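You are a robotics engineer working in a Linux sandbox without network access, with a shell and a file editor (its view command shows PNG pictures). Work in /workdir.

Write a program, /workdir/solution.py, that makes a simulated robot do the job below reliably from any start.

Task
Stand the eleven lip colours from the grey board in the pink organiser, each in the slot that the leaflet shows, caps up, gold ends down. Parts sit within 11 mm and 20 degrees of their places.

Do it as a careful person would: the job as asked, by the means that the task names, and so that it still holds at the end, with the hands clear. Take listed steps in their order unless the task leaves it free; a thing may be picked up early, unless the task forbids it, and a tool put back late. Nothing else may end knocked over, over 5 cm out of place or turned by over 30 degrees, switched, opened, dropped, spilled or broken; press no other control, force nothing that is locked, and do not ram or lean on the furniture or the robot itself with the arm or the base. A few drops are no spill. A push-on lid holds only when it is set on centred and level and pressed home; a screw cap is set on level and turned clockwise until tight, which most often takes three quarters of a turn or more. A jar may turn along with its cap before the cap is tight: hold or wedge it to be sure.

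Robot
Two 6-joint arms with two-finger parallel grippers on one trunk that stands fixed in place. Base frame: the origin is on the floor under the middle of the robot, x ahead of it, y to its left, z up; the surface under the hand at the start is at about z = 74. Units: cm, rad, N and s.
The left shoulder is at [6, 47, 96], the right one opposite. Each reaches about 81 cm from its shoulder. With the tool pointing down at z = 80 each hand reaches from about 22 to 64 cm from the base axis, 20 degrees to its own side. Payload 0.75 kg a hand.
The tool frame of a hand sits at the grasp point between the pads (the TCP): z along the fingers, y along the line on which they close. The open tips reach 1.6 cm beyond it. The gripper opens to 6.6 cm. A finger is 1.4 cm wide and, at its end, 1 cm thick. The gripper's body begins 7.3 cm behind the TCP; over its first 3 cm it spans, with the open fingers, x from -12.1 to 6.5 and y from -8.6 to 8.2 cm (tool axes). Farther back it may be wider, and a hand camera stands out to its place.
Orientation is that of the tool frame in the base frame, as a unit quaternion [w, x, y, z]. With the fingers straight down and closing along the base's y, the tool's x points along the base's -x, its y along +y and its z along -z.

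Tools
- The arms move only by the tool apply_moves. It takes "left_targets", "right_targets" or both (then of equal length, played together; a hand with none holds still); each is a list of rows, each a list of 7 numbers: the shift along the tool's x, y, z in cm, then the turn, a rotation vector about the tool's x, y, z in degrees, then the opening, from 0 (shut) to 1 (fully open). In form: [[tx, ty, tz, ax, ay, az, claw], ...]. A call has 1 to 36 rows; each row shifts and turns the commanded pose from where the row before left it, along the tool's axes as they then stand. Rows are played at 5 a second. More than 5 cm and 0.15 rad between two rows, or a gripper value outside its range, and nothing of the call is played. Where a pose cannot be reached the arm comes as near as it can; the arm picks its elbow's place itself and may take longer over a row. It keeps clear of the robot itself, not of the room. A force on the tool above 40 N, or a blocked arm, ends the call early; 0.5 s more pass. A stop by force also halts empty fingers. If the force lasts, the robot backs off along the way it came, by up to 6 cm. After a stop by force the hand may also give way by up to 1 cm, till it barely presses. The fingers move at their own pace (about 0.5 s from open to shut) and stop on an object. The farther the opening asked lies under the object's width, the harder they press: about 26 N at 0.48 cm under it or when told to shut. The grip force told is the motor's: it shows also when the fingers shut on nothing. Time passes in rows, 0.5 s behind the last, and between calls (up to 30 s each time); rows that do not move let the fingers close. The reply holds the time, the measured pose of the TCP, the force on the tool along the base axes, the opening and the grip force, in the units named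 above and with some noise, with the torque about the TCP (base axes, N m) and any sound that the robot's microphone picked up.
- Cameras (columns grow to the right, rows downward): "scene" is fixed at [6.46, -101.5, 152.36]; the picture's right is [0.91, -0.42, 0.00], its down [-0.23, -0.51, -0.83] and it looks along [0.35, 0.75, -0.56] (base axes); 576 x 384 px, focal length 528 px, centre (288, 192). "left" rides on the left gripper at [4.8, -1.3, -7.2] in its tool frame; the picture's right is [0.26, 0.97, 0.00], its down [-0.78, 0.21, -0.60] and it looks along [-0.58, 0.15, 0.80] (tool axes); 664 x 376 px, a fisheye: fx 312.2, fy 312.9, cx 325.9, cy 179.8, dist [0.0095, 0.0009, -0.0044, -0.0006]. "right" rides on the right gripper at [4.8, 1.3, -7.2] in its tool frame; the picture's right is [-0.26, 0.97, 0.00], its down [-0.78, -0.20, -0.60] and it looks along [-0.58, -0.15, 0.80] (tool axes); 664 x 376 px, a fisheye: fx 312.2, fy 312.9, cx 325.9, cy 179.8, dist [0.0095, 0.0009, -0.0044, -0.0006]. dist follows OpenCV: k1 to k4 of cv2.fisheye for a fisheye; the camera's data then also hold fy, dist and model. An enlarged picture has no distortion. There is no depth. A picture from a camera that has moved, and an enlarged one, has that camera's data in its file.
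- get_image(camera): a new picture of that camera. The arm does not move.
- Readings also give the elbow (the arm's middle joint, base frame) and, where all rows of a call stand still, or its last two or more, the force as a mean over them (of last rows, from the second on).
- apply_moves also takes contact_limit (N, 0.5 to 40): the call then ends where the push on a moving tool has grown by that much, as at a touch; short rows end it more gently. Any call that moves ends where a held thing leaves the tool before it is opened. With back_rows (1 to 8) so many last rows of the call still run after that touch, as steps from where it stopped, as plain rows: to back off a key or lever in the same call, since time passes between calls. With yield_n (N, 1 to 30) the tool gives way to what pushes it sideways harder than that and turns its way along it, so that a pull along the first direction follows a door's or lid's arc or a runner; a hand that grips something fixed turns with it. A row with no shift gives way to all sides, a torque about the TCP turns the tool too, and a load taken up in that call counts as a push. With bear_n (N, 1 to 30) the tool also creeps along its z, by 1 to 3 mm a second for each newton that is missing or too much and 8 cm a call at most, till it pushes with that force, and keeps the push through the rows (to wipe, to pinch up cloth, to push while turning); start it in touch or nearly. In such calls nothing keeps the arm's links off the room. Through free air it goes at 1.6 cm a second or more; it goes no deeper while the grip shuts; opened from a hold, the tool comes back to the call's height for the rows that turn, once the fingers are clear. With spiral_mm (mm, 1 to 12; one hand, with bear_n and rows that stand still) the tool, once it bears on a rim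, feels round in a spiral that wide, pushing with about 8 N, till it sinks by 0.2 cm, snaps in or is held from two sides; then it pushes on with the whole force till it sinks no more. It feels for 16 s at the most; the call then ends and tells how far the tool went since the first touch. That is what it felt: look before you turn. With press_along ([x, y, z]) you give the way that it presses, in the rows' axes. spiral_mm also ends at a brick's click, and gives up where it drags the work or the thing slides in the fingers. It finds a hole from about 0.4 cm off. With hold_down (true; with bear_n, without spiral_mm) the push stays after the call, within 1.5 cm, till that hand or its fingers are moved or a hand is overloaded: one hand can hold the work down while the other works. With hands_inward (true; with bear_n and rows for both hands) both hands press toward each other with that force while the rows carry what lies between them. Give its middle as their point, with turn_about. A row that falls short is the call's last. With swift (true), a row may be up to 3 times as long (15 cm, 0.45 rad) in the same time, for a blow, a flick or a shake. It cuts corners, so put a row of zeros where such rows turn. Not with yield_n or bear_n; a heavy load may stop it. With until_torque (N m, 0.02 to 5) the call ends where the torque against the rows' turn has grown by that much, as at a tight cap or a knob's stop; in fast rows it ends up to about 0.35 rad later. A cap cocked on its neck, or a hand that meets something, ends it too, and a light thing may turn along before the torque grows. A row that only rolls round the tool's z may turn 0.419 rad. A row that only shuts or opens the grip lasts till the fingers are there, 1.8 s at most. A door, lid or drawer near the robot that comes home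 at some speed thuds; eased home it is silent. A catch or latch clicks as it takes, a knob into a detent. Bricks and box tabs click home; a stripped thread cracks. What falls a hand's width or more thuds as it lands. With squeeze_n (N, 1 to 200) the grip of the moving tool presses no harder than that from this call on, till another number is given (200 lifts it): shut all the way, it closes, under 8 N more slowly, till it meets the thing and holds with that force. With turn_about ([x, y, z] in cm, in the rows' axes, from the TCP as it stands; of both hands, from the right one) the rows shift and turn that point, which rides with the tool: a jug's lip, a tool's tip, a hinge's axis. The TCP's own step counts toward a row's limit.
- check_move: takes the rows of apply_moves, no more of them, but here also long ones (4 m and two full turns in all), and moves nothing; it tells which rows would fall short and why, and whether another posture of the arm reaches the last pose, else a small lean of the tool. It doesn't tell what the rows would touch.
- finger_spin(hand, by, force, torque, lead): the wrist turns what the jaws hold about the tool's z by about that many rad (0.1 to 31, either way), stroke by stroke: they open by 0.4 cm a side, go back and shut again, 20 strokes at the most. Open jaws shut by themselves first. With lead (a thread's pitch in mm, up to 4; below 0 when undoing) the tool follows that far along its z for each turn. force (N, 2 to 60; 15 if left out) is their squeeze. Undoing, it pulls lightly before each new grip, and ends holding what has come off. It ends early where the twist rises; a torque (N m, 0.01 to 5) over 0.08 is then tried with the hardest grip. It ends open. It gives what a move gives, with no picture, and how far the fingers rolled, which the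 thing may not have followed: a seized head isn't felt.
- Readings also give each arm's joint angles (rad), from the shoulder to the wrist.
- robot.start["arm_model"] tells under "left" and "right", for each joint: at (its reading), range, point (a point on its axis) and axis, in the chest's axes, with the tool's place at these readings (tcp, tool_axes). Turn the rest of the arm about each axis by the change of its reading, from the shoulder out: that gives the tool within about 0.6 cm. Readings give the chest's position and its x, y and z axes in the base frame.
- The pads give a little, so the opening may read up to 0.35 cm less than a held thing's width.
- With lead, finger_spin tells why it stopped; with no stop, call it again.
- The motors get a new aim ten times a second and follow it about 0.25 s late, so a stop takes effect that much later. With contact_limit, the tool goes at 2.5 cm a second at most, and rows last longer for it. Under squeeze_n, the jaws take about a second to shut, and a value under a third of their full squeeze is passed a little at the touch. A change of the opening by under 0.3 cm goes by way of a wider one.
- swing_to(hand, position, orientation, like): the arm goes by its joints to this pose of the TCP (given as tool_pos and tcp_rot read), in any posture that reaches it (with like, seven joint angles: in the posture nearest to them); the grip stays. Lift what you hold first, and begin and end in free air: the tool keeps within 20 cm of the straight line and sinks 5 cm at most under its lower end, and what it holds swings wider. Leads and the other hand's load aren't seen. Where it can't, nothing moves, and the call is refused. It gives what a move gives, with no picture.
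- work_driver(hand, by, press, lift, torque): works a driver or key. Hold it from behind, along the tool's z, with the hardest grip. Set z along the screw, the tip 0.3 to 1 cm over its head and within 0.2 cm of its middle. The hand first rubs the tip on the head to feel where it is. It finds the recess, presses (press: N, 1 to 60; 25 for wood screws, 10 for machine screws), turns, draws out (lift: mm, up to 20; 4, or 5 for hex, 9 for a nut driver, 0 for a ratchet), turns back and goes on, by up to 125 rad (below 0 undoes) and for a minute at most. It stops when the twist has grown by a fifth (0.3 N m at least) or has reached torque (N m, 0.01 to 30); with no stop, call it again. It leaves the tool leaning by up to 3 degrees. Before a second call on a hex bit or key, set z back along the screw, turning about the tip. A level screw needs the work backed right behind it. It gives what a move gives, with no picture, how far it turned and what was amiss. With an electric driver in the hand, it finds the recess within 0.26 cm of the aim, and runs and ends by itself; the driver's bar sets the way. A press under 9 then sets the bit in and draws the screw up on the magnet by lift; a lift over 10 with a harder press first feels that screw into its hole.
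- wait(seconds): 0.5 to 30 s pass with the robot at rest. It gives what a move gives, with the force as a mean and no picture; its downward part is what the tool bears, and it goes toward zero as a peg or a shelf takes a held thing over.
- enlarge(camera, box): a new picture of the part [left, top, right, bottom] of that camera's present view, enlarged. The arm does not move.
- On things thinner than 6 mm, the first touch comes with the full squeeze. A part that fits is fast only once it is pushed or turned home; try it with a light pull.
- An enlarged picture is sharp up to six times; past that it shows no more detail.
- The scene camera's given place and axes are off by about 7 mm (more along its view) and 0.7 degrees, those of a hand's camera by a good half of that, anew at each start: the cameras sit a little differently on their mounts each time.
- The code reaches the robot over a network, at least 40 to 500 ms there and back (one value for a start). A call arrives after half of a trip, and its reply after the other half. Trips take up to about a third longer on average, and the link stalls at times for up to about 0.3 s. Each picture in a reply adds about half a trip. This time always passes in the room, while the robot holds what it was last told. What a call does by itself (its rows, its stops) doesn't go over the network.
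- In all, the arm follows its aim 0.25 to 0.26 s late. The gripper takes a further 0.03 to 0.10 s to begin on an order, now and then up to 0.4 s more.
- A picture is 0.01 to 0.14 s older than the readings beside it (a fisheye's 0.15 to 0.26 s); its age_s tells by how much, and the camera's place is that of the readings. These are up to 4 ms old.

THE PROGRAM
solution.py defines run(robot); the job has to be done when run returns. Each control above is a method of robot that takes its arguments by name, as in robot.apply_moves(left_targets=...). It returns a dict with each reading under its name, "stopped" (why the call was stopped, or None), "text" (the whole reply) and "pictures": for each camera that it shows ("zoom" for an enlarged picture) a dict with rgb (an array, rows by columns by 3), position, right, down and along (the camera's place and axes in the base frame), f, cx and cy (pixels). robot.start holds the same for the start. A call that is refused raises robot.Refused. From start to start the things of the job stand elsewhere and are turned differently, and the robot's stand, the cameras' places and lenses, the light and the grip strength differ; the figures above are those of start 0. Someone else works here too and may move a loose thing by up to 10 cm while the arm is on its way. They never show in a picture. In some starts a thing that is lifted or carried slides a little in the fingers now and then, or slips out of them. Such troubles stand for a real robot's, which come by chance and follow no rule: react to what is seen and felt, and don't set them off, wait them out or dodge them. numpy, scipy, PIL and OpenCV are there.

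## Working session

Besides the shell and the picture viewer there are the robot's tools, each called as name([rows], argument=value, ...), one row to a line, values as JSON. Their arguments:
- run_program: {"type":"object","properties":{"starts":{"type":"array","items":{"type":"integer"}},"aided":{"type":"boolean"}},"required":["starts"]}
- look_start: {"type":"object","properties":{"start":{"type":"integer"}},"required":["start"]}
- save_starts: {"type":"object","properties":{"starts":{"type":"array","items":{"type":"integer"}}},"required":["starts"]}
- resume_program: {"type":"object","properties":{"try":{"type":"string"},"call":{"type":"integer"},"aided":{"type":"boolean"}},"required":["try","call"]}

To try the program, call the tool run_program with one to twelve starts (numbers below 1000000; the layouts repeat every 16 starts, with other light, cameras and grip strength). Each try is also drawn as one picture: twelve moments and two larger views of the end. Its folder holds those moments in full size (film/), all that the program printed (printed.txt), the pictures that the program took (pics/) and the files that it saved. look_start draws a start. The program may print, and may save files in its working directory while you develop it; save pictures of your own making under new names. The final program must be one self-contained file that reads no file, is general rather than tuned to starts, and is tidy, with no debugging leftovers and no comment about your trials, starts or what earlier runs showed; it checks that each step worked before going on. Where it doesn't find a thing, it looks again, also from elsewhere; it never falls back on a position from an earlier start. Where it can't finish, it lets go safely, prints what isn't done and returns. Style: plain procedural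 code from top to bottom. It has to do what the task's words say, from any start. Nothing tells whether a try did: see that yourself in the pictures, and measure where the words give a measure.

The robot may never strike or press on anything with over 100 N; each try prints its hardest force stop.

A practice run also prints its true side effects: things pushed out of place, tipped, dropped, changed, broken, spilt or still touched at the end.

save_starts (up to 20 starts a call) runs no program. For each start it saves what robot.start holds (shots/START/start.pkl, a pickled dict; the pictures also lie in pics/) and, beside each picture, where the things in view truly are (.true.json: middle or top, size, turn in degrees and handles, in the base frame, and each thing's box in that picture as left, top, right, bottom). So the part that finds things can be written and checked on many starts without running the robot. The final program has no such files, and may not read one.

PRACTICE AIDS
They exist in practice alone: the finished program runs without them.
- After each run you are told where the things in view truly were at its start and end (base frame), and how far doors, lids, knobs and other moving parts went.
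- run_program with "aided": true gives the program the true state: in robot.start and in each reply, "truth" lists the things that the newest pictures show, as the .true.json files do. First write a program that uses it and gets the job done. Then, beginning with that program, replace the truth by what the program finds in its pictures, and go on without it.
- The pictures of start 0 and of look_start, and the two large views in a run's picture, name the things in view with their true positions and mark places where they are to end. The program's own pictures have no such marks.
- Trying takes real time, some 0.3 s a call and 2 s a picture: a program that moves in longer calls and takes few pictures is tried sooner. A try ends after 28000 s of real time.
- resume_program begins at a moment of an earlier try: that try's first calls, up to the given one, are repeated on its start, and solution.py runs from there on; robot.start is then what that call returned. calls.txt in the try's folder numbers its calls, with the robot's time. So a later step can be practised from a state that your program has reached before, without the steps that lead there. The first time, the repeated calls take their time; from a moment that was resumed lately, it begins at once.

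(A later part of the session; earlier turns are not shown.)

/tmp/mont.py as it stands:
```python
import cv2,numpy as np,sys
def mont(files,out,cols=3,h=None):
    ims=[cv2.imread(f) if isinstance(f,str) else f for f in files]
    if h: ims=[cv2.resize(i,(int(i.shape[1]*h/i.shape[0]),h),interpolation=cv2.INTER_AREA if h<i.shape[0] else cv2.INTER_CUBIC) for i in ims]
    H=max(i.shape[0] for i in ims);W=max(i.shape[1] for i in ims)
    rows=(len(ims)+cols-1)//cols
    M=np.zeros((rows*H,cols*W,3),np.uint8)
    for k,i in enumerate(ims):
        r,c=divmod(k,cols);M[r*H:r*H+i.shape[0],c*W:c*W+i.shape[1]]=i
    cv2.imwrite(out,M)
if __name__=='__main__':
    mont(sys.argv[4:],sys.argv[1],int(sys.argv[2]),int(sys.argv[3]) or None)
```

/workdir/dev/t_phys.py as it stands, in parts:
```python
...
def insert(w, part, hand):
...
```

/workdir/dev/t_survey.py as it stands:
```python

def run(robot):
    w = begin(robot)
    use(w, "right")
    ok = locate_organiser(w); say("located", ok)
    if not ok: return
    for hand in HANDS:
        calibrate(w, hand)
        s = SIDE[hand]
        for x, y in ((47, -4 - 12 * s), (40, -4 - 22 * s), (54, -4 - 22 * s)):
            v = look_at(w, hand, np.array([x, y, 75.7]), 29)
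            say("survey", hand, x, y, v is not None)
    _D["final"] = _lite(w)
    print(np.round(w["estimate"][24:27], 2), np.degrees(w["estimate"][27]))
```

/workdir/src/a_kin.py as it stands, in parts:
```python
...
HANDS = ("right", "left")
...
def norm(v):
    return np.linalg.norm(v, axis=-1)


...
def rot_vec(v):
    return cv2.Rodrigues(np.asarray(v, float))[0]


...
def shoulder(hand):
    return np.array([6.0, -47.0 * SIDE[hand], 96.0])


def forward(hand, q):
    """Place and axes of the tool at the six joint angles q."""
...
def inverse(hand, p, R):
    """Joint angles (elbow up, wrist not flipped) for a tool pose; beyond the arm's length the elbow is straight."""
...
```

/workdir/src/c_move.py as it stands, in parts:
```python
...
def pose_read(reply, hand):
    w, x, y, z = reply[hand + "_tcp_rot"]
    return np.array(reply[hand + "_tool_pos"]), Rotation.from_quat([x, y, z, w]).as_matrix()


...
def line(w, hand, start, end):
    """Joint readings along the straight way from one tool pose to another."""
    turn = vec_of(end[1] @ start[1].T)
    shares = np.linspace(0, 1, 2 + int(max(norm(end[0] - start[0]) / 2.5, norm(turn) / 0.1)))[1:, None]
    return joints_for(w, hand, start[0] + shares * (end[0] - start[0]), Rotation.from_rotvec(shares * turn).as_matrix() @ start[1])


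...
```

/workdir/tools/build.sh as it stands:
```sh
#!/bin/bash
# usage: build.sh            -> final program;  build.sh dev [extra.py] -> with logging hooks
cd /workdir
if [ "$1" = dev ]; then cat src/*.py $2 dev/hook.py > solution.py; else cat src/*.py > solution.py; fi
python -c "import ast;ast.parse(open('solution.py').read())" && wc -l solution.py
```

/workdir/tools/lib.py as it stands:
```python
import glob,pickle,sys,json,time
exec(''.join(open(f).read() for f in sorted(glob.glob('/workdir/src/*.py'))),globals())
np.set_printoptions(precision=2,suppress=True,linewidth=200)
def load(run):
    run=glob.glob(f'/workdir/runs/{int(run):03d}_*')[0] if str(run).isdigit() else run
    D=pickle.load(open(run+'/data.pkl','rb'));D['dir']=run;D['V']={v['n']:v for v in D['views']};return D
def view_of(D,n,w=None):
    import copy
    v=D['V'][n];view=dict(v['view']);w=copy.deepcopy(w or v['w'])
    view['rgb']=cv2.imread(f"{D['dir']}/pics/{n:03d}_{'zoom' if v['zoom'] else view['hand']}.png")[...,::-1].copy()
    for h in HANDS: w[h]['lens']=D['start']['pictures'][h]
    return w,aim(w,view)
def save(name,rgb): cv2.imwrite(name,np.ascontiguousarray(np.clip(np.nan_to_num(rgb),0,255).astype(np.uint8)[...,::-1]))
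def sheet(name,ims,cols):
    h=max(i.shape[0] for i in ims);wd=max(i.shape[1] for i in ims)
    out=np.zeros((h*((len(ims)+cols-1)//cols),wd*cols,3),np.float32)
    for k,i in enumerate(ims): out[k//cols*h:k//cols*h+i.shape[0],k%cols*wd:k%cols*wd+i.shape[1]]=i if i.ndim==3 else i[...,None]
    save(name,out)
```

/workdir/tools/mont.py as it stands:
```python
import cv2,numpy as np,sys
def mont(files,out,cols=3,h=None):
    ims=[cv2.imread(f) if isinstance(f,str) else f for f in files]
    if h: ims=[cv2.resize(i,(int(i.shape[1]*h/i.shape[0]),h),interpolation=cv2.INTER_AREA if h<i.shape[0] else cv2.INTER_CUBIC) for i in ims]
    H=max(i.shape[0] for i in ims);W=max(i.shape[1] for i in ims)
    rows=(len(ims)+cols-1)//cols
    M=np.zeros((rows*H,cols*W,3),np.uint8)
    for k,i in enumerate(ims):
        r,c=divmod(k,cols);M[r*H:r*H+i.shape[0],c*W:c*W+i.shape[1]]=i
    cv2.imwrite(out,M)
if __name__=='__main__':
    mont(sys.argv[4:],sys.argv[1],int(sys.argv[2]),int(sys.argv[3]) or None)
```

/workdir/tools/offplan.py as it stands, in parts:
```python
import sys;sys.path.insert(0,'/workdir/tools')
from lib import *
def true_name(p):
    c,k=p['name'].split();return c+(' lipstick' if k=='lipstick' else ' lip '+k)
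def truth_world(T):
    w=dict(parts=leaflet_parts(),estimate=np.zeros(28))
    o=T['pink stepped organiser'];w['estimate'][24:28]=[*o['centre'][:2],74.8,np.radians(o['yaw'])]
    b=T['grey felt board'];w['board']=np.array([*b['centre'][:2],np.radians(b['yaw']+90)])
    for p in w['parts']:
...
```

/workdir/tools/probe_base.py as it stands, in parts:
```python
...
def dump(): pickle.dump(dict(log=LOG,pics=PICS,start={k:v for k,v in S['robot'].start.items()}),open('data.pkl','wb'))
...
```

```bash
cd /workdir; sed -E "s/\{'name': '([a-z ]+)', 'centre': (\[[^]]*\]), 'size': \[[^]]*\], 'yaw': ([-0-9.]+), 'tilt': ([0-9]+)[^}]*\}/<\2 \3 t\4>/; s/np.float64//g; s/([0-9]\.[0-9]{2})[0-9]+/\1/g" runs/009_start3/log.txt | grep -v fit_org | awk 'NR<=150' | cut -c1-170
```

```text
[7] located True
[25] calibrate right True [ 0.23  0.32 -0.28 -0.68 -3.25  3.44 -0.17 -0.14  0.  ] [ 0.09  0.06 -0.01] 1.9s
[27] survey right 47 -16 True
[29] survey right 40 -26 True
[31] survey right 54 -26 True
[48] calibrate left True [-0.17  0.04  0.29 -1.53 -0.98 -2.32  0.06  0.06  0.03] [ 0.49  0.16 -0.03] 1.9s
[50] survey left 47 8 True
[52] survey left 40 18 True
[54] survey left 54 18 True
[54] move green gloss 0.97 ('right', (65.0)) None
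[58] pregrasp green gloss
[59]   above [-0.16 -0.12 -0.36] [-0.06  0.33  0.1 ]
[60]   lower 0.6 [0.1  0.01 0.1 ] [-2.1 -3.2  1.3]
[61]   lower 0 [ 0.06 -0.03 -0.04] [-2.6 -3.9  0.6]
[62] gap 1.67
[63] closed
[64] plan {'merit': (0.99), 'bearing': (-0.34), 'lean': (0.0), 'depth': 1.6}
[66] entry True <[57.3, -1.9, 87.0] -17.0 t1>
[69] hover True <[57.3, 0.6, 86.6] -17.0 t1> foot [57.92  1.35 81.62]
[70]   lower 2.2 [ 0.06 -0.02 -0.03] [-6.3 -2.9  1.1]
[71]   lower 1.8 [-0.01  0.04  0.16] [-3.2 -2.8  1.3]
[72]   lower 0.8 [-0.08 -0.09 -0.22] [-5.6 -3.4  0.8]
[73]   lower 0 [-0.12  0.16  0.06] [-5.  -2.8  0.6]
[74] in <[57.3, 1.0, 83.9] -17.0 t2>
[77] after True <[57.2, 0.9, 82.9] -17.0 t0> slot [57.96  1.52 80.41]
[77] move purple gloss 0.95 ('left', (55.0)) None
[81] pregrasp purple gloss
[82]   above [ 0.16 -0.55  0.23] [-0.79 -0.05 -0.14]
[83]   lower 0.6 [-0.03 -0.19 -0.08] [-1.1  3.5  1.9]
[84]   lower 0 [ 0.05 -0.03  0.07] [-2.2  2.1  1.6]
[85] gap 1.65
[86] closed
[87] plan {'merit': (0.96), 'bearing': (-1.74), 'lean': (0.0), 'depth': 1.6}
[89] entry True <[54.5, 3.4, 87.7] -96.0 t0>
[92] hover False <[54.3, 1.1, 86.5] -96.0 t1> foot [55.03  1.87 81.13]
[93]   lower 2.2 [0.13 0.06 0.06] [-3.5  5.2  0.9]
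[94]   lower 1.8 [ 0.11 -0.05  0.05] [-3.7  6.  -0.3]
[95]   lower 0.8 [-0.    0.02  0.04] [-2.3  4.2  0. ]
[96]   lower 0 [-0.1   0.03 -0.04] [-3.6  4.5  1.1]
[97] in <[54.5, 0.7, 84.1] -96.0 t2>
[100] after True <[54.4, 0.7, 82.9] -97.0 t0> slot [55.25  1.4  80.41]
[100] move yellow gloss 0.74 ('left', (75.0)) (array([41.9      ,  8.5      , 75.51]), (4.45))
[103] pregrasp yellow gloss
[104]   above [-0.15  0.04 -0.09] [0.41 0.17 0.04]
[105]   lower 0.6 [-0.07 -0.05 -0.13] [-3.6  2.3  0.6]
[106]   lower 0 [ 0.13 -0.1   0.05] [-4.   3.1  0.8]
[107] gap 1.68
[108] closed
[110] STOPPED stopped in row 9 (left hand): the held thing left the tool; the commanded pose is now the measured one
[112] prelay
[114]   lower 0.6 [-0.14 -0.02 -0.03] [-3.8  3.3  0.6]
[115]   lower 0.05 [ 0.    0.04 -0.01] [-3.5  2.4  1.9]
[118] laid [41.9   8.5  75.51] 255.0 <[45.7, 22.0, 75.7] -65.0 t90>
[118] move yellow gloss 0.96 ('right', (55.0)) None
[122] pregrasp yellow gloss
[123] SHORT ['right hand out of reach, approached as far as the arm can: row 18 (row 18: joint 2 at its end (1 is at the shoulder); short by 1.0 cm and 0.03 rad)']
[124]   above [-0.   -4.47  7.99] [ 4.29 -2.45 15.52]
[125]   lower 0.6 [-2.06 -4.1   7.15] [-1.8 -1.1 -0.5]
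[126]   lower 0 [-2.27 -4.57  6.7 ] [ 0.5  0.2 -0.8]
[127] gap 0.0
[128] closed
[129] plan {'merit': (1.0), 'bearing': (0.0), 'lean': (0.0), 'depth': 1.6}
[131] entry False <[45.7, 22.0, 75.7] -65.0 t90>
[134] hover False <[45.7, 22.0, 75.7] -65.0 t90> foot [52.62  1.2  81.42]
[135]   lower 2.2 [ 0.12 -0.02  0.02] [-2.7 -2.3 -0.2]
[136]   lower 1.8 [ 0.08 -0.02 -0.06] [-5.  -2.7  0. ]
[137]   lower 0.8 [-0.12 -0.06 -0.07] [-4.8 -2.7  0.2]
[138]   lower 0 [-0.04  0.01 -0.03] [-5.4 -2.4 -1. ]
[139] in <[45.7, 22.0, 75.7] -65.0 t90>
[142] after False <[45.7, 22.0, 75.7] -65.0 t90> slot [52.55  1.33 80.41]
[142] move red gloss 0.96 ('right', (55.0)) None
[145] pregrasp red gloss
[146]   above [0.49 0.18 0.22] [ 0.81 -1.18  0.46]
[147]   lower 0.6 [ 0.05  0.14 -0.02] [-0.3 -0.4  1.4]
[148]   lower 0 [-0.18  0.06  0.03] [-3.1 -1.6  0.8]
[149] gap 1.67
[150] closed
[151] plan {'merit': (0.97), 'bearing': (-1.22), 'lean': (0.0), 'depth': 1.6}
[153] entry True <[49.3, -1.9, 87.9] -72.0 t1>
[156] hover True <[48.9, 0.9, 87.5] -72.0 t1> foot [49.46  1.32 81.58]
[157]   lower 2.2 [ 0.13 -0.05  0.07] [-2.6 -3.6  1.1]
[158]   lower 1.8 [-0.    0.17 -0.01] [-2.3 -2.8  0.7]
[159]   lower 0.8 [-0.13 -0.09  0.03] [-3.  -4.8  0.2]
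[160]   lower 0 [-0.05 -0.04 -0.15] [-3.8 -4.8  0.5]
[161] in <[49.3, 0.8, 84.6] -72.0 t2>
[164] after True <[49.1, 0.8, 82.9] -72.0 t0> slot [49.79  1.22 80.41]
[164] move teal tint 0.86 ('right', (65.0)) None
[167] pregrasp teal tint
[168]   above [-0.1  -0.04 -0.22] [-0.15  0.02  0.34]
[169]   lower 0.6 [0.07 0.15 0.32] [-5.3 -4.   1.9]
[170]   lower 0 [-0.02  0.06 -0.01] [-3.9 -3.7  2.2]
[171] gap 1.72
[172] closed
[173] plan {'merit': (0.9), 'bearing': (-0.13), 'lean': (0.0), 'depth': 1.6}
[176] entry False <[57.3, -4.3, 85.1] -7.0 t3>
[179] hover False <[57.1, -1.7, 85.3] -7.0 t3> foot [57.78 -1.32 80.34]
[180]   lower 2.2 [0.06 0.09 0.2 ] [-6.8 -3.   1.7]
[181]   lower 1.8 [0.15 0.08 0.59] [-6.  -3.   4.1]
[182]   lower 0.8 [0.46 0.25 1.59] [-7.2 -4.1 11.9]
[183]   lower 0 [0.64 0.33 2.4 ] [-6.2 -6.  19.6]
[184] in <[58.0, -1.5, 84.9] -8.0 t5>
[187] after True <[61.3, -12.7, 75.0] -163.0 t90> slot [57.99 -1.18 79.21]
[187] move pink tint 0.52 ('left', (90.0)) (array([43.9       , 10.5       , 75.51]), (3.66))
[191] pregrasp pink tint
[192]   above [-0.63  0.35 -0.73] [0.99 1.12 0.54]
[193]   lower 0.6 [ 0.06 -0.11  0.07] [-6.3  4.8  0.5]
[194]   lower 0 [ 0.04 -0.09  0.07] [-3.9  2.8  1.7]
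[195] gap 1.71
[196] closed
[200] prelay
[202]   lower 0.6 [ 0.14 -0.21  0.15] [-4.2  4.8  0.6]
[203]   lower 0.05 [ 0.1  -0.1   0.04] [-4.3  2.9  2.3]
[206] laid [43.9  10.5  75.51] 210.0 <[43.3, 10.0, 75.7] 120.0 t90>
[206] move pink tint 0.6 ('right', (55.0)) None
[210] pregrasp pink tint
[211]   above [-0.26 -0.45 -0.96] [-1.23  0.45 -0.08]
[212]   lower 0.6 [0.12 0.18 0.06] [-3.1 -5.1  1. ]
[213]   lower 0 [-0.01  0.   -0.07] [ 0.9 -0.1  4.1]
[214] gap 1.67
[215] closed
[216] plan {'merit': (0.65), 'bearing': (0.0), 'lean': (0.19), 'depth': 1.3}
[218] entry False <[54.8, -5.4, 85.3] -2.0 t11>
[221] hover False <[54.6, -2.6, 84.8] -2.0 t12> foot [55.23 -1.09 80.46]
[222]   lower 1.9 [ 0.35 -0.04  0.3 ] [-1.9 -0.9  0.3]
[223]   lower 1.5 [-0.09  0.07 -0.2 ] [-4.6 -1.9  0.6]
[224]   lower 0.65 [-0.09 -0.07 -0.01] [-5.  -3.5  1.1]
[225]   lower 0 [-0.21 -0.05 -0.11] [-5.3 -2.7  0.8]
[226] in <[54.5, -2.7, 82.2] -3.0 t11>
[229] after True <[54.4, -1.7, 80.8] 1.0 t0> slot [55.33 -1.26 79.21]
[229] move orange tint 0.51 ('left', (45.0)) (array([39.9       , 12.5       , 75.51]), (3.66))
[233] pregrasp orange tint
[234]   above [ 0.01 -0.09 -0.13] [-0.18 -0.32 -0.03]
[235]   lower 0.6 [-0.11  0.01 -0.13] [-4.6  2.   1.8]
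[236]   lower 0 [0.07 0.01 0.02] [-5.3  3.3  0.3]
[237] gap 1.66
[238] closed
[242] prelay
[244]   lower 0.6 [ 0.08 -0.02  0.03] [-2.4  3.9  1.9]
[245]   lower 0.05 [0.06 0.   0.11] [-0.8  2.8  0.8]
[248] laid [39.9  12.5  75.51] 210.0 <[39.5, 12.2, 75.7] 120.0 t90>
[248] move orange tint 0.6 ('right', (55.0)) None
[252] pregrasp orange tint
[253]   above [-0.13  0.16  0.08] [ 0.36 -0.05  0.44]
[254]   lower 0.6 [-0.04 -0.14 -0.25] [-2.  -3.9  1.3]
[255]   lower 0 [-0.03 -0.15 -0.04] [-2.6 -5.4  2.5]
[256] gap 1.66
[257] closed
[258] plan {'merit': (0.65), 'bearing': (0.0), 'lean': (0.19), 'depth': 1.3}
[260] entry False <[52.2, -5.4, 85.7] 3.0 t10>
[263] hover False <[52.0, -2.6, 84.6] 2.0 t10> foot [52.65 -1.11 80.31]
```

View /workdir/runs/009_start3/film.png

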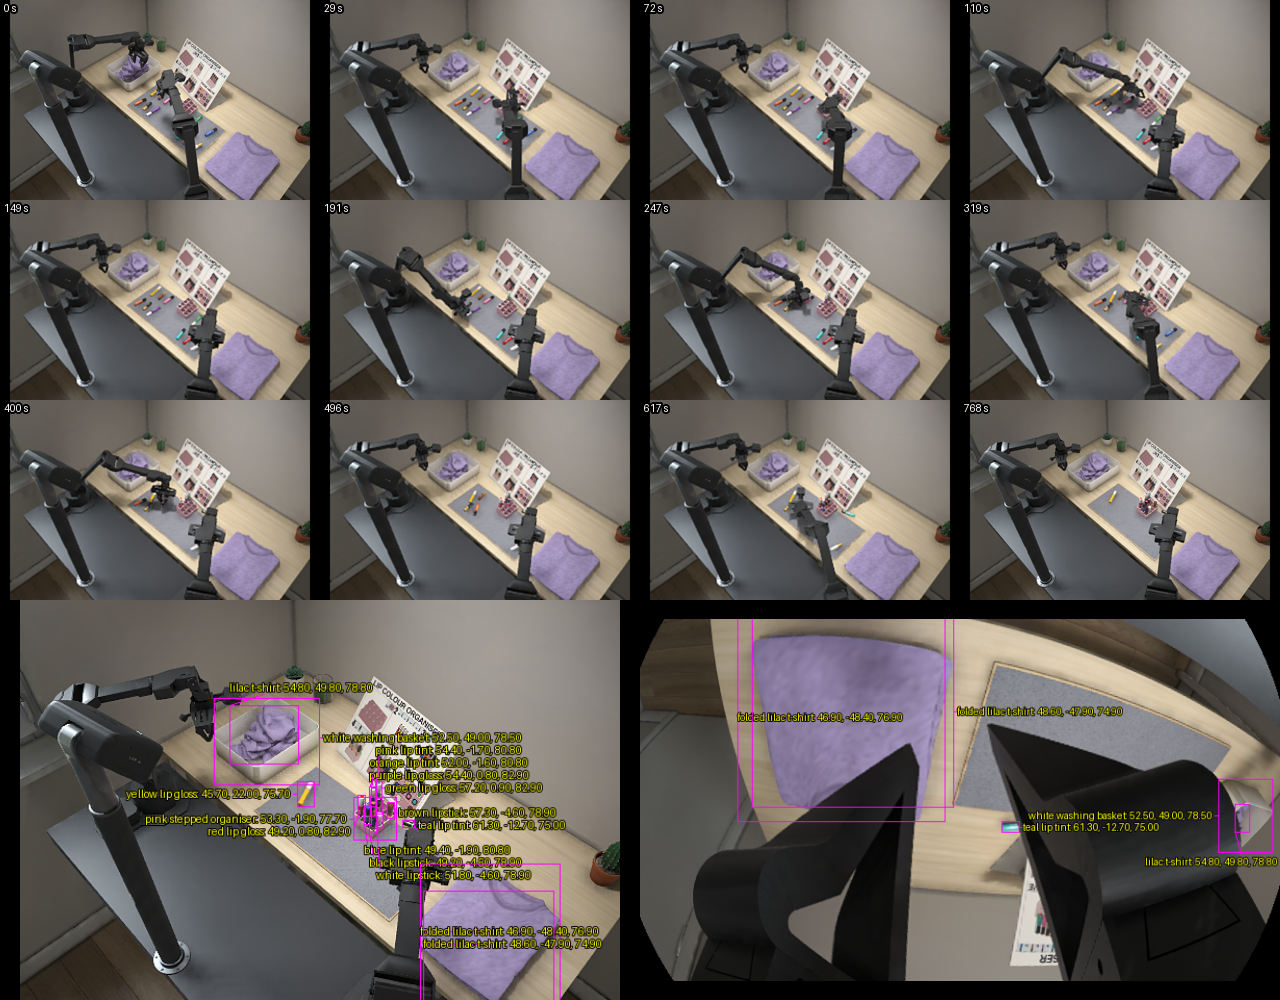

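```bash
cd /workdir && grep -E "pregrasp|closed|entry|hover| in |after" runs/009_start3/log.txt | awk '{printf "%s %s %s; ", $1,$2,$3}'; P=runs/009_start3/pics; python tools/mont.py /tmp/m.png 3 0 $P/{058,063,066,069,074,077,167,172,176,179,184,187}_*.png
```

```text
[58] pregrasp green; [63] closed ; [66] entry True; [69] hover True; [74] in {'name':; [77] after True; [81] pregrasp purple; [86] closed ; [89] entry True; [92] hover False; [97] in {'name':; [100] after True; [103] pregrasp yellow; [108] closed ; [110] STOPPED stopped; [122] pregrasp yellow; [128] closed ; [131] entry False; [134] hover False; [139] in {'name':; [142] after False; [145] pregrasp red; [150] closed ; [153] entry True; [156] hover True; [161] in {'name':; [164] after True; [167] pregrasp teal; [172] closed ; [176] entry False; [179] hover False; [184] in {'name':; [187] after True; [191] pregrasp pink; [196] closed ; [210] pregrasp pink; [215] closed ; [218] entry False; [221] hover False; [226] in {'name':; [229] after True; [233] pregrasp orange; [238] closed ; [252] pregrasp orange; [257] closed ; [260] entry False; [263] hover False; [268] in {'name':; [271] after True; [275] pregrasp blue; [280] closed ; [283] entry False; [286] hover False; [291] in {'name':; [294] after False; [298] pregrasp brown; [303] closed ; [316] pregrasp brown; [321] closed ; [324] entry False; [327] hover False; [332] in {'name':; [335] after False; [338] pregrasp white; [343] closed ; [346] entry False; [349] hover False; [354] in {'name':; [357] after False; [361] pregrasp black; [366] closed ; [379] pregrasp black; [384] closed ; [388] entry True; [391] hover True; [396] in {'name':; [399] after False; [ WARN:0@0.019] global loadsave.cpp:275 findDecoder imread_('runs/009_start3/pics/058_*.png'): can't open/read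 file: check file path/integrity
[ WARN:0@0.019] global loadsave.cpp:275 findDecoder imread_('runs/009_start3/pics/063_*.png'): can't open/read file: check file path/integrity
[ WARN:0@0.019] global loadsave.cpp:275 findDecoder imread_('runs/009_start3/pics/066_*.png'): can't open/read file: check file path/integrity
[ WARN:0@0.044] global loadsave.cpp:275 findDecoder imread_('runs/009_start3/pics/077_*.png'): can't open/read file: check file path/integrity
[ WARN:0@0.044] global loadsave.cpp:275 findDecoder imread_('runs/009_start3/pics/167_*.png'): can't open/read file: check file path/integrity
[ WARN:0@0.055] global loadsave.cpp:275 findDecoder imread_('runs/009_start3/pics/176_*.png'): can't open/read file: check file path/integrity
[ WARN:0@0.055] global loadsave.cpp:275 findDecoder imread_('runs/009_start3/pics/179_*.png'): can't open/read file: check file path/integrity
[ WARN:0@0.055] global loadsave.cpp:275 findDecoder imread_('runs/009_start3/pics/184_*.png'): can't open/read file: check file path/integrity
[ WARN:0@0.055] global loadsave.cpp:275 findDecoder imread_('runs/009_start3/pics/187_*.png'): can't open/read file: check file path/integrity
Traceback (most recent call last):
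  File "/workdir/tools/mont.py", line 12, in <module>
    mont(sys.argv[4:],sys.argv[1],int(sys.argv[2]),int(sys.argv[3]) or None)
    ~~~~^^^^^^^^^^^^^^^^^^^^^^^^^^^^^^^^^^^^^^^^^^^^^^^^^^^^^^^^^^^^^^^^^^^^
  File "/workdir/tools/mont.py", line 5, in mont
    H=max(i.shape[0] for i in ims);W=max(i.shape[1] for i in ims)
  File "/workdir/tools/mont.py", line 5, in <genexpr>
    H=max(i.shape[0] for i in ims);W=max(i.shape[1] for i in ims)
          ^^^^^^^
AttributeError: 'NoneType' object has no attribute 'shape'
```

View /tmp/m.png

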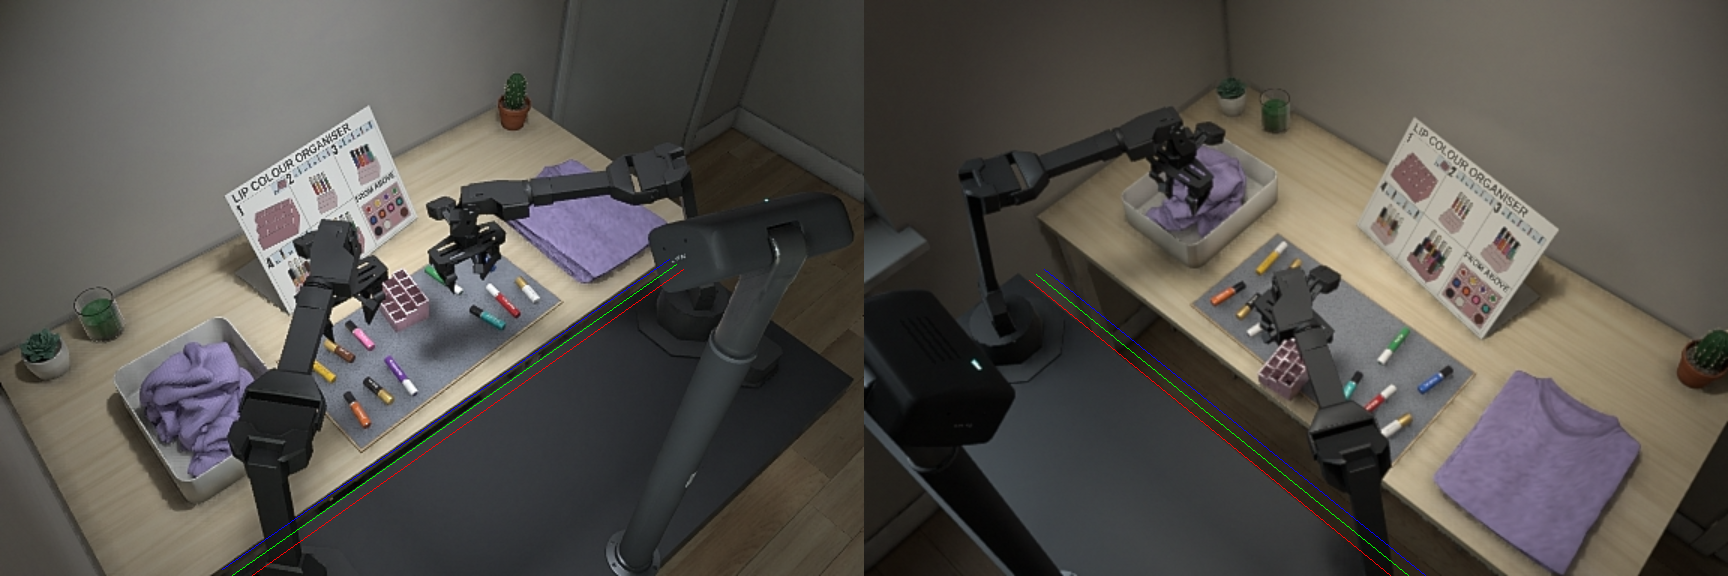

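```bash
cd /workdir && ls runs/009_start3/pics/*.png | xargs -n1 basename | tr '\n' ' ' | cut -c1-900; ls runs/009_start3/pics/*.png | wc -l; python - <<'E'
import sys;sys.path.insert(0,'tools')
from lib import *
D=load(9);print(len(D['views']),[v['n'] for v in D['views']][:45])
E
sed -n 1,12p runs/009_start3/calls.txt
```

```text
000_left.png 000_right.png 000_scene.png 006_right.png 009_right.png 012_right.png 016_right.png 020_right.png 024_right.png 027_right.png 029_right.png 033_right.png 035_right.png 038_right.png 040_right.png 044_left.png 048_left.png 050_left.png 053_left.png 057_left.png 060_left.png 062_left.png 065_left.png 067_left.png 069_left.png 074_right.png 080_right.png 084_right.png 086_zoom.png 087_right.png 092_right.png 096_right.png 101_left.png 106_left.png 110_left.png 112_zoom.png 113_left.png 118_left.png 121_left.png 126_left.png 131_left.png 135_left.png 142_left.png 147_right.png 153_right.png 157_right.png 159_zoom.png 160_right.png 165_right.png 168_right.png 172_right.png 177_right.png 180_right.png 182_zoom.png 183_right.png 189_right.png 192_right.png 195_right.png 201_right.png 206_right.png 208_zoom.png 209_right.png 214_right.png 217_right.png 222_left.png 227_left.png 232_
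122
119 [5, 7, 9, 12, 15, 18, 20, 22, 25, 27, 29, 31, 34, 37, 39, 41, 44, 46, 48, 50, 52, 54, 58, 63, 66, 68, 69, 74, 77, 81, 86, 89, 91, 92, 97, 100, 103, 108, 112, 118, 122, 128, 131, 133, 134]
1 0.9 s swing_to
2 2.0 s swing_to
3 4.4 s apply_moves
4 7.9 s apply_moves
5 8.2 s get_image
6 14.5 s apply_moves
7 14.8 s get_image
8 20.4 s apply_moves
9 20.7 s get_image
10 29.2 s apply_moves
11 32.0 s apply_moves
12 32.3 s get_image
```

```bash
cd /workdir && python - <<'E'
s=open('tools/lib.py').read()
s=s.replace("for v in D['views']};return D","for v in D['views']}\n    F=sorted((f for f in glob.glob(run+'/pics/*.png') if not f.split('/')[-1].startswith('000_')),key=lambda f:int(f.split('/')[-1].split('_')[0]))\n    for v,f in zip(D['views'],F[len(F)-len(D['views']):]): v['file']=f\n    return D")
s=s.replace("""cv2.imread(f"{D['dir']}/pics/{n:03d}_{'zoom' if v['zoom'] else view['hand']}.png")""","cv2.imread(v['file'])")
open('tools/lib.py','w').write(s)
open('tools/pics.py','w').write('''import sys;sys.path.insert(0,'/workdir/tools')
from lib import *
# pics.py RUN cols scale n... -> /tmp/m.png
D=load(sys.argv[1]);ims=[]
for n in map(int,sys.argv[4:]):
    im=cv2.resize(view_of(D,n)[1]['rgb'],None,fx=float(sys.argv[3]),fy=float(sys.argv[3]),interpolation=cv2.INTER_AREA);cv2.putText(im,str(n),(4,18),0,.6,(255,255,0),2);ims.append(im)
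sheet('/tmp/m.png',ims,int(sys.argv[2]))
''')
E
python tools/pics.py 9 3 1 58 63 66 69 74 77 167 172 176 179 184 187
```

```text
(no output)
```

View /tmp/m.png

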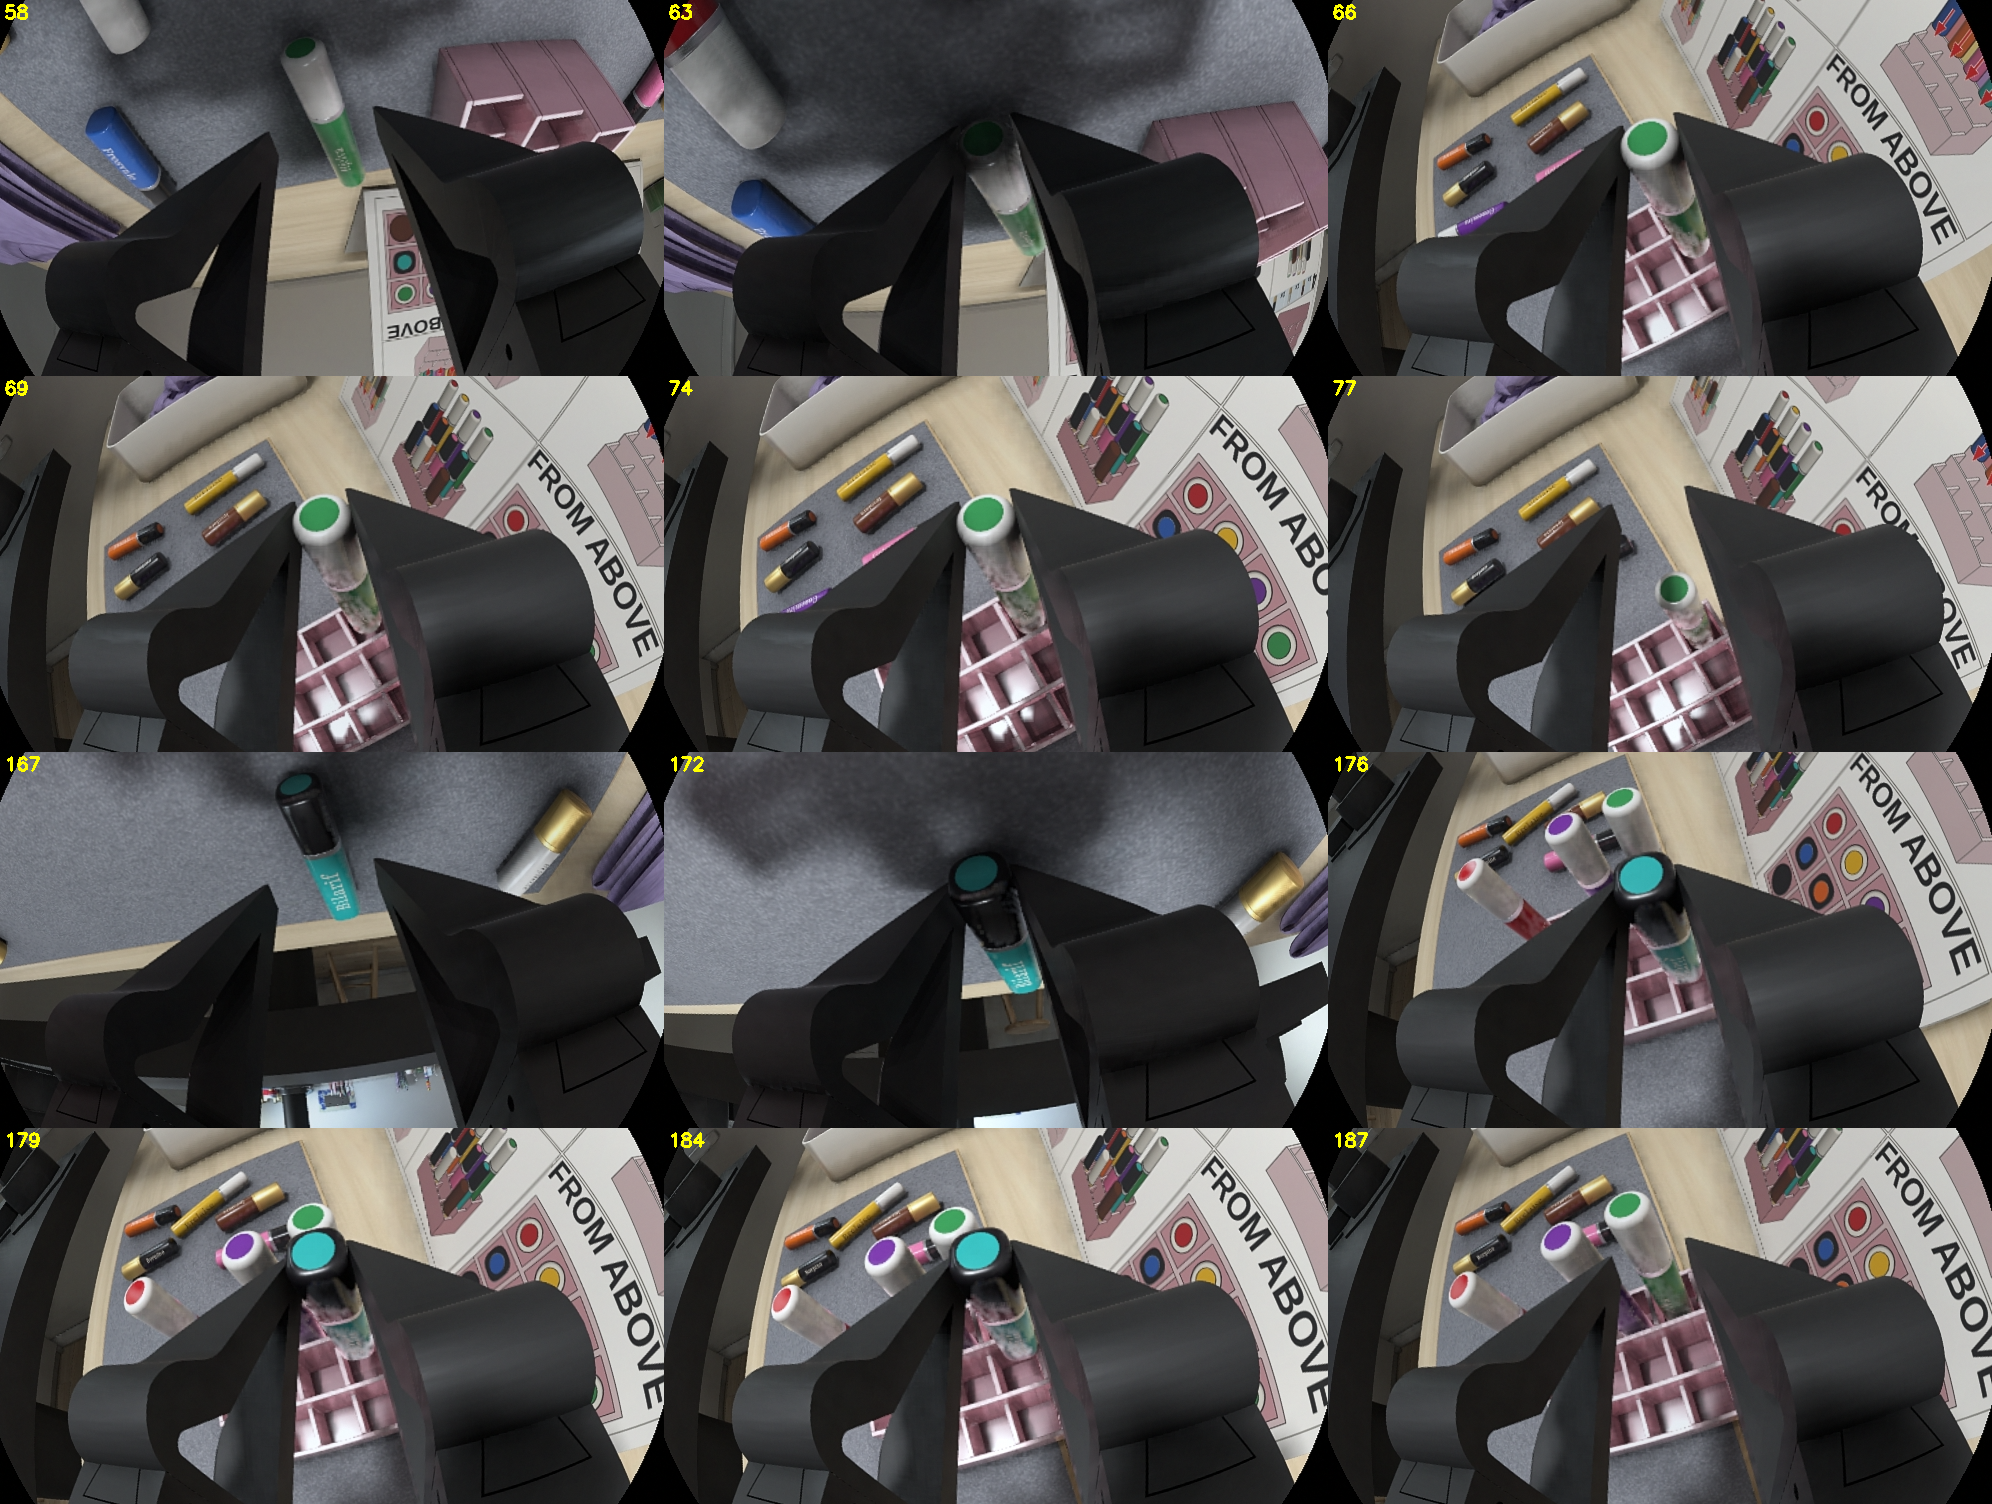

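```bash
cd /workdir && python - <<'E'
import sys;sys.path.insert(0,'tools')
from lib import *
D=load(9);ims=[]
for n in(68,91,178,220,326,348,390,285):
    im=cv2.resize(view_of(D,n)[1]['rgb'],(480,480),interpolation=cv2.INTER_AREA);cv2.putText(im,str(n),(4,18),0,.6,(255,255,0),2);ims.append(im)
for n in(316,321,324,338,343,346,379,384):
    im=cv2.resize(view_of(D,n)[1]['rgb'][:300,180:480],(480,480),interpolation=cv2.INTER_CUBIC);cv2.putText(im,str(n),(4,18),0,.6,(255,255,0),2);ims.append(im)
sheet('/tmp/m.png',ims,4)
E
```

```text
(no output)
```

View /tmp/m.png

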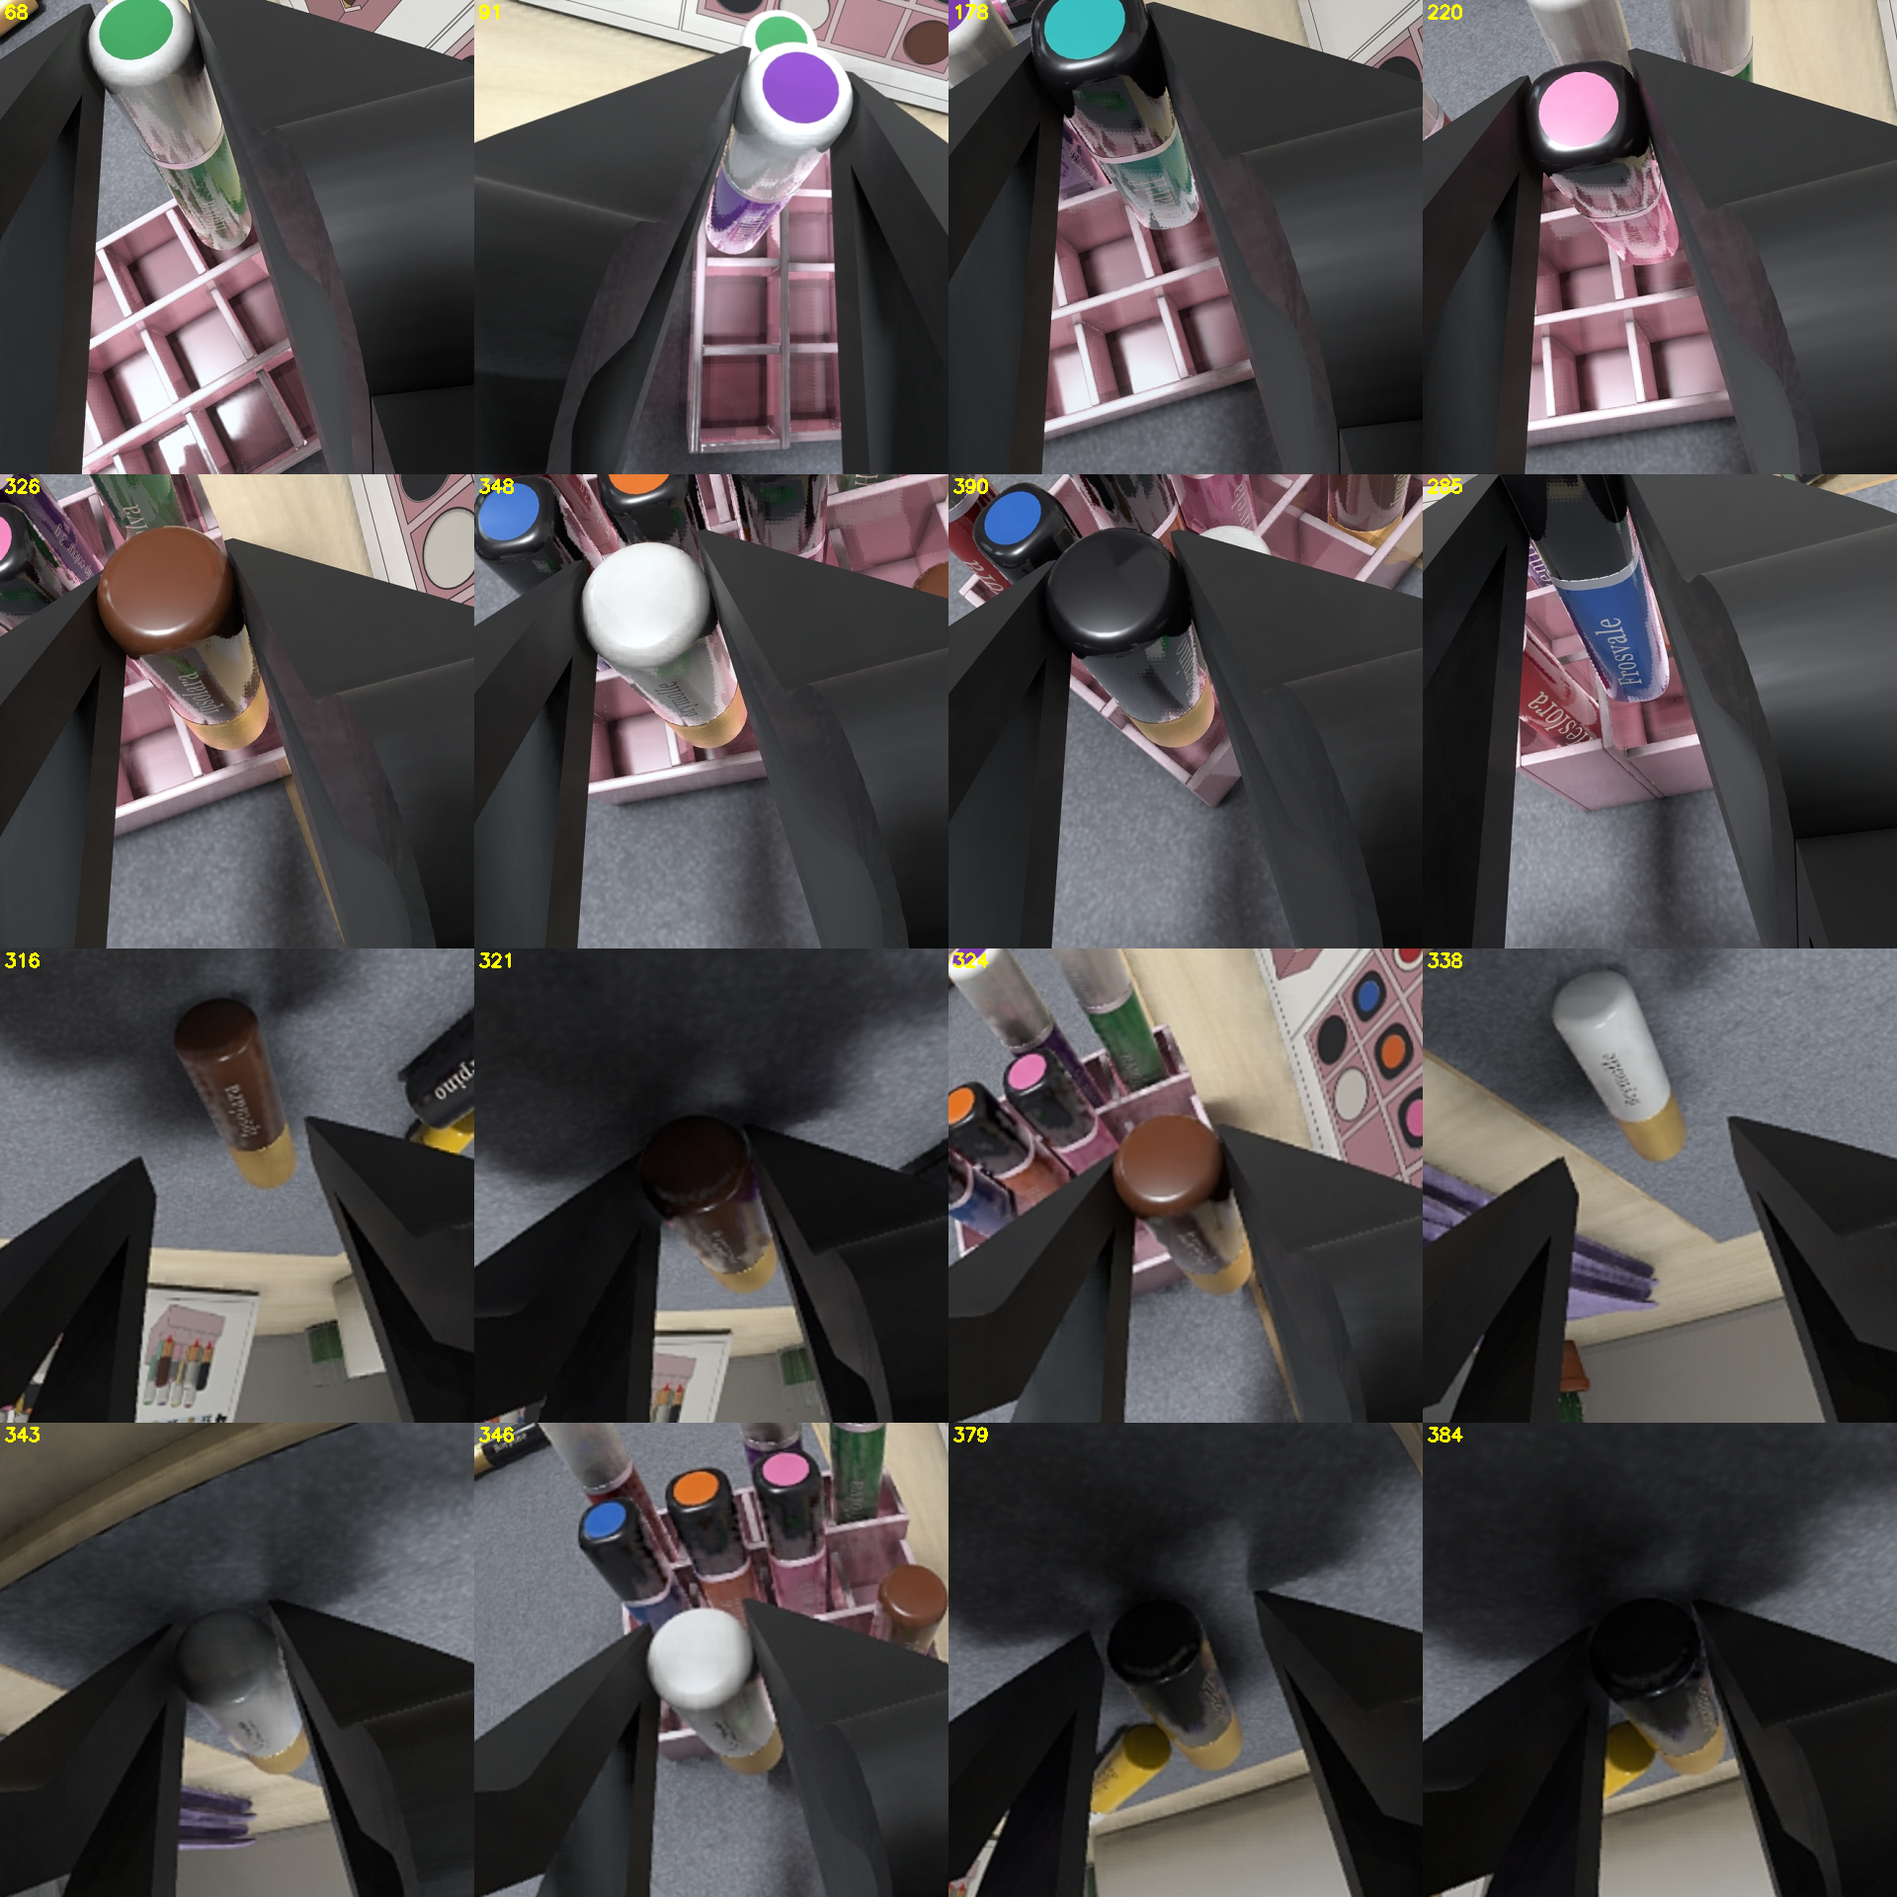

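```bash
cd /workdir
cat > /tmp/lag.py <<'E'
import sys;sys.path.insert(0,'tools')
from lib import *
D=load(sys.argv[1]);cmd={};qq={};R_=[]
for c in D['calls']:
    if c['name']=='swing_to':
        h=c['k']['hand'];s,x,y,z=c['k']['orientation'];cmd[h]=(np.array(c['k']['position']),Rotation.from_quat([x,y,z,s]).as_matrix());qq[h]=inverse(h,*pose_read(c['r'],h))
    if c['name']!='apply_moves': continue
    h='left' if 'left_targets' in c['k'] else 'right';p,R=cmd[h];Q=[inverse(h,p,R)]
    for r in c['k'][h+'_targets']: p=p+R@r[:3];R=R@rot_vec(np.radians(r[3:6]));Q.append(inverse(h,p,R))
    cmd[h]=(p,R);q=inverse(h,*pose_read(c['r'],h));Q=np.array(Q)
    if not c['r']['stopped'] and 'out of reach' not in c['r']['text']: R_.append(dict(n=c['n'],h=h,q=q,dq=q-qq[h],lag=Q[-1]-q,last=Q[-1]-Q[max(0,len(Q)-3)],rows=len(Q)-1,F=c['r'][h+'_wrist_force']))
    qq[h]=q
pickle.dump(R_,open(f'/tmp/lag{sys.argv[1]}.pkl','wb'))
im=np.full((1000,1800,3),255,np.uint8)
for k,h in enumerate(HANDS):
  for j in range(6):
    ox,oy=j*300,k*500+250;cv2.line(im,(ox,oy),(ox+290,oy),(200,200,200));cv2.line(im,(ox,oy-240),(ox,oy+240),(0,0,0))
    for t in range(-50,51,10): cv2.line(im,(ox,oy-t*4),(ox+8,oy-t*4),(0,0,0))
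    for r in R_:
        if r['h']!=h or abs(r['dq'][j])<.003 or r['dq'][j]*r['last'][j]<=0: continue
        p,R=forward(h,r['q']);x=(norm((p-12*R[:,2]-shoulder(h))[:2])-20)/45 if j<3 else (r['q'][j]+3.1)/6.2
        cv2.circle(im,(int(ox+x*290),int(oy-r['lag'][j]*4000)),4 if abs(r['dq'][j])>.06 else 2,(220,0,0) if r['dq'][j]>0 else (0,0,220),1 if abs(r['dq'][j])>.06 else -1)
save('/tmp/m.png',im)
E
python /tmp/lag.py 9; tools/build.sh dev dev/t_survey.py
```

```text
958 solution.py
```

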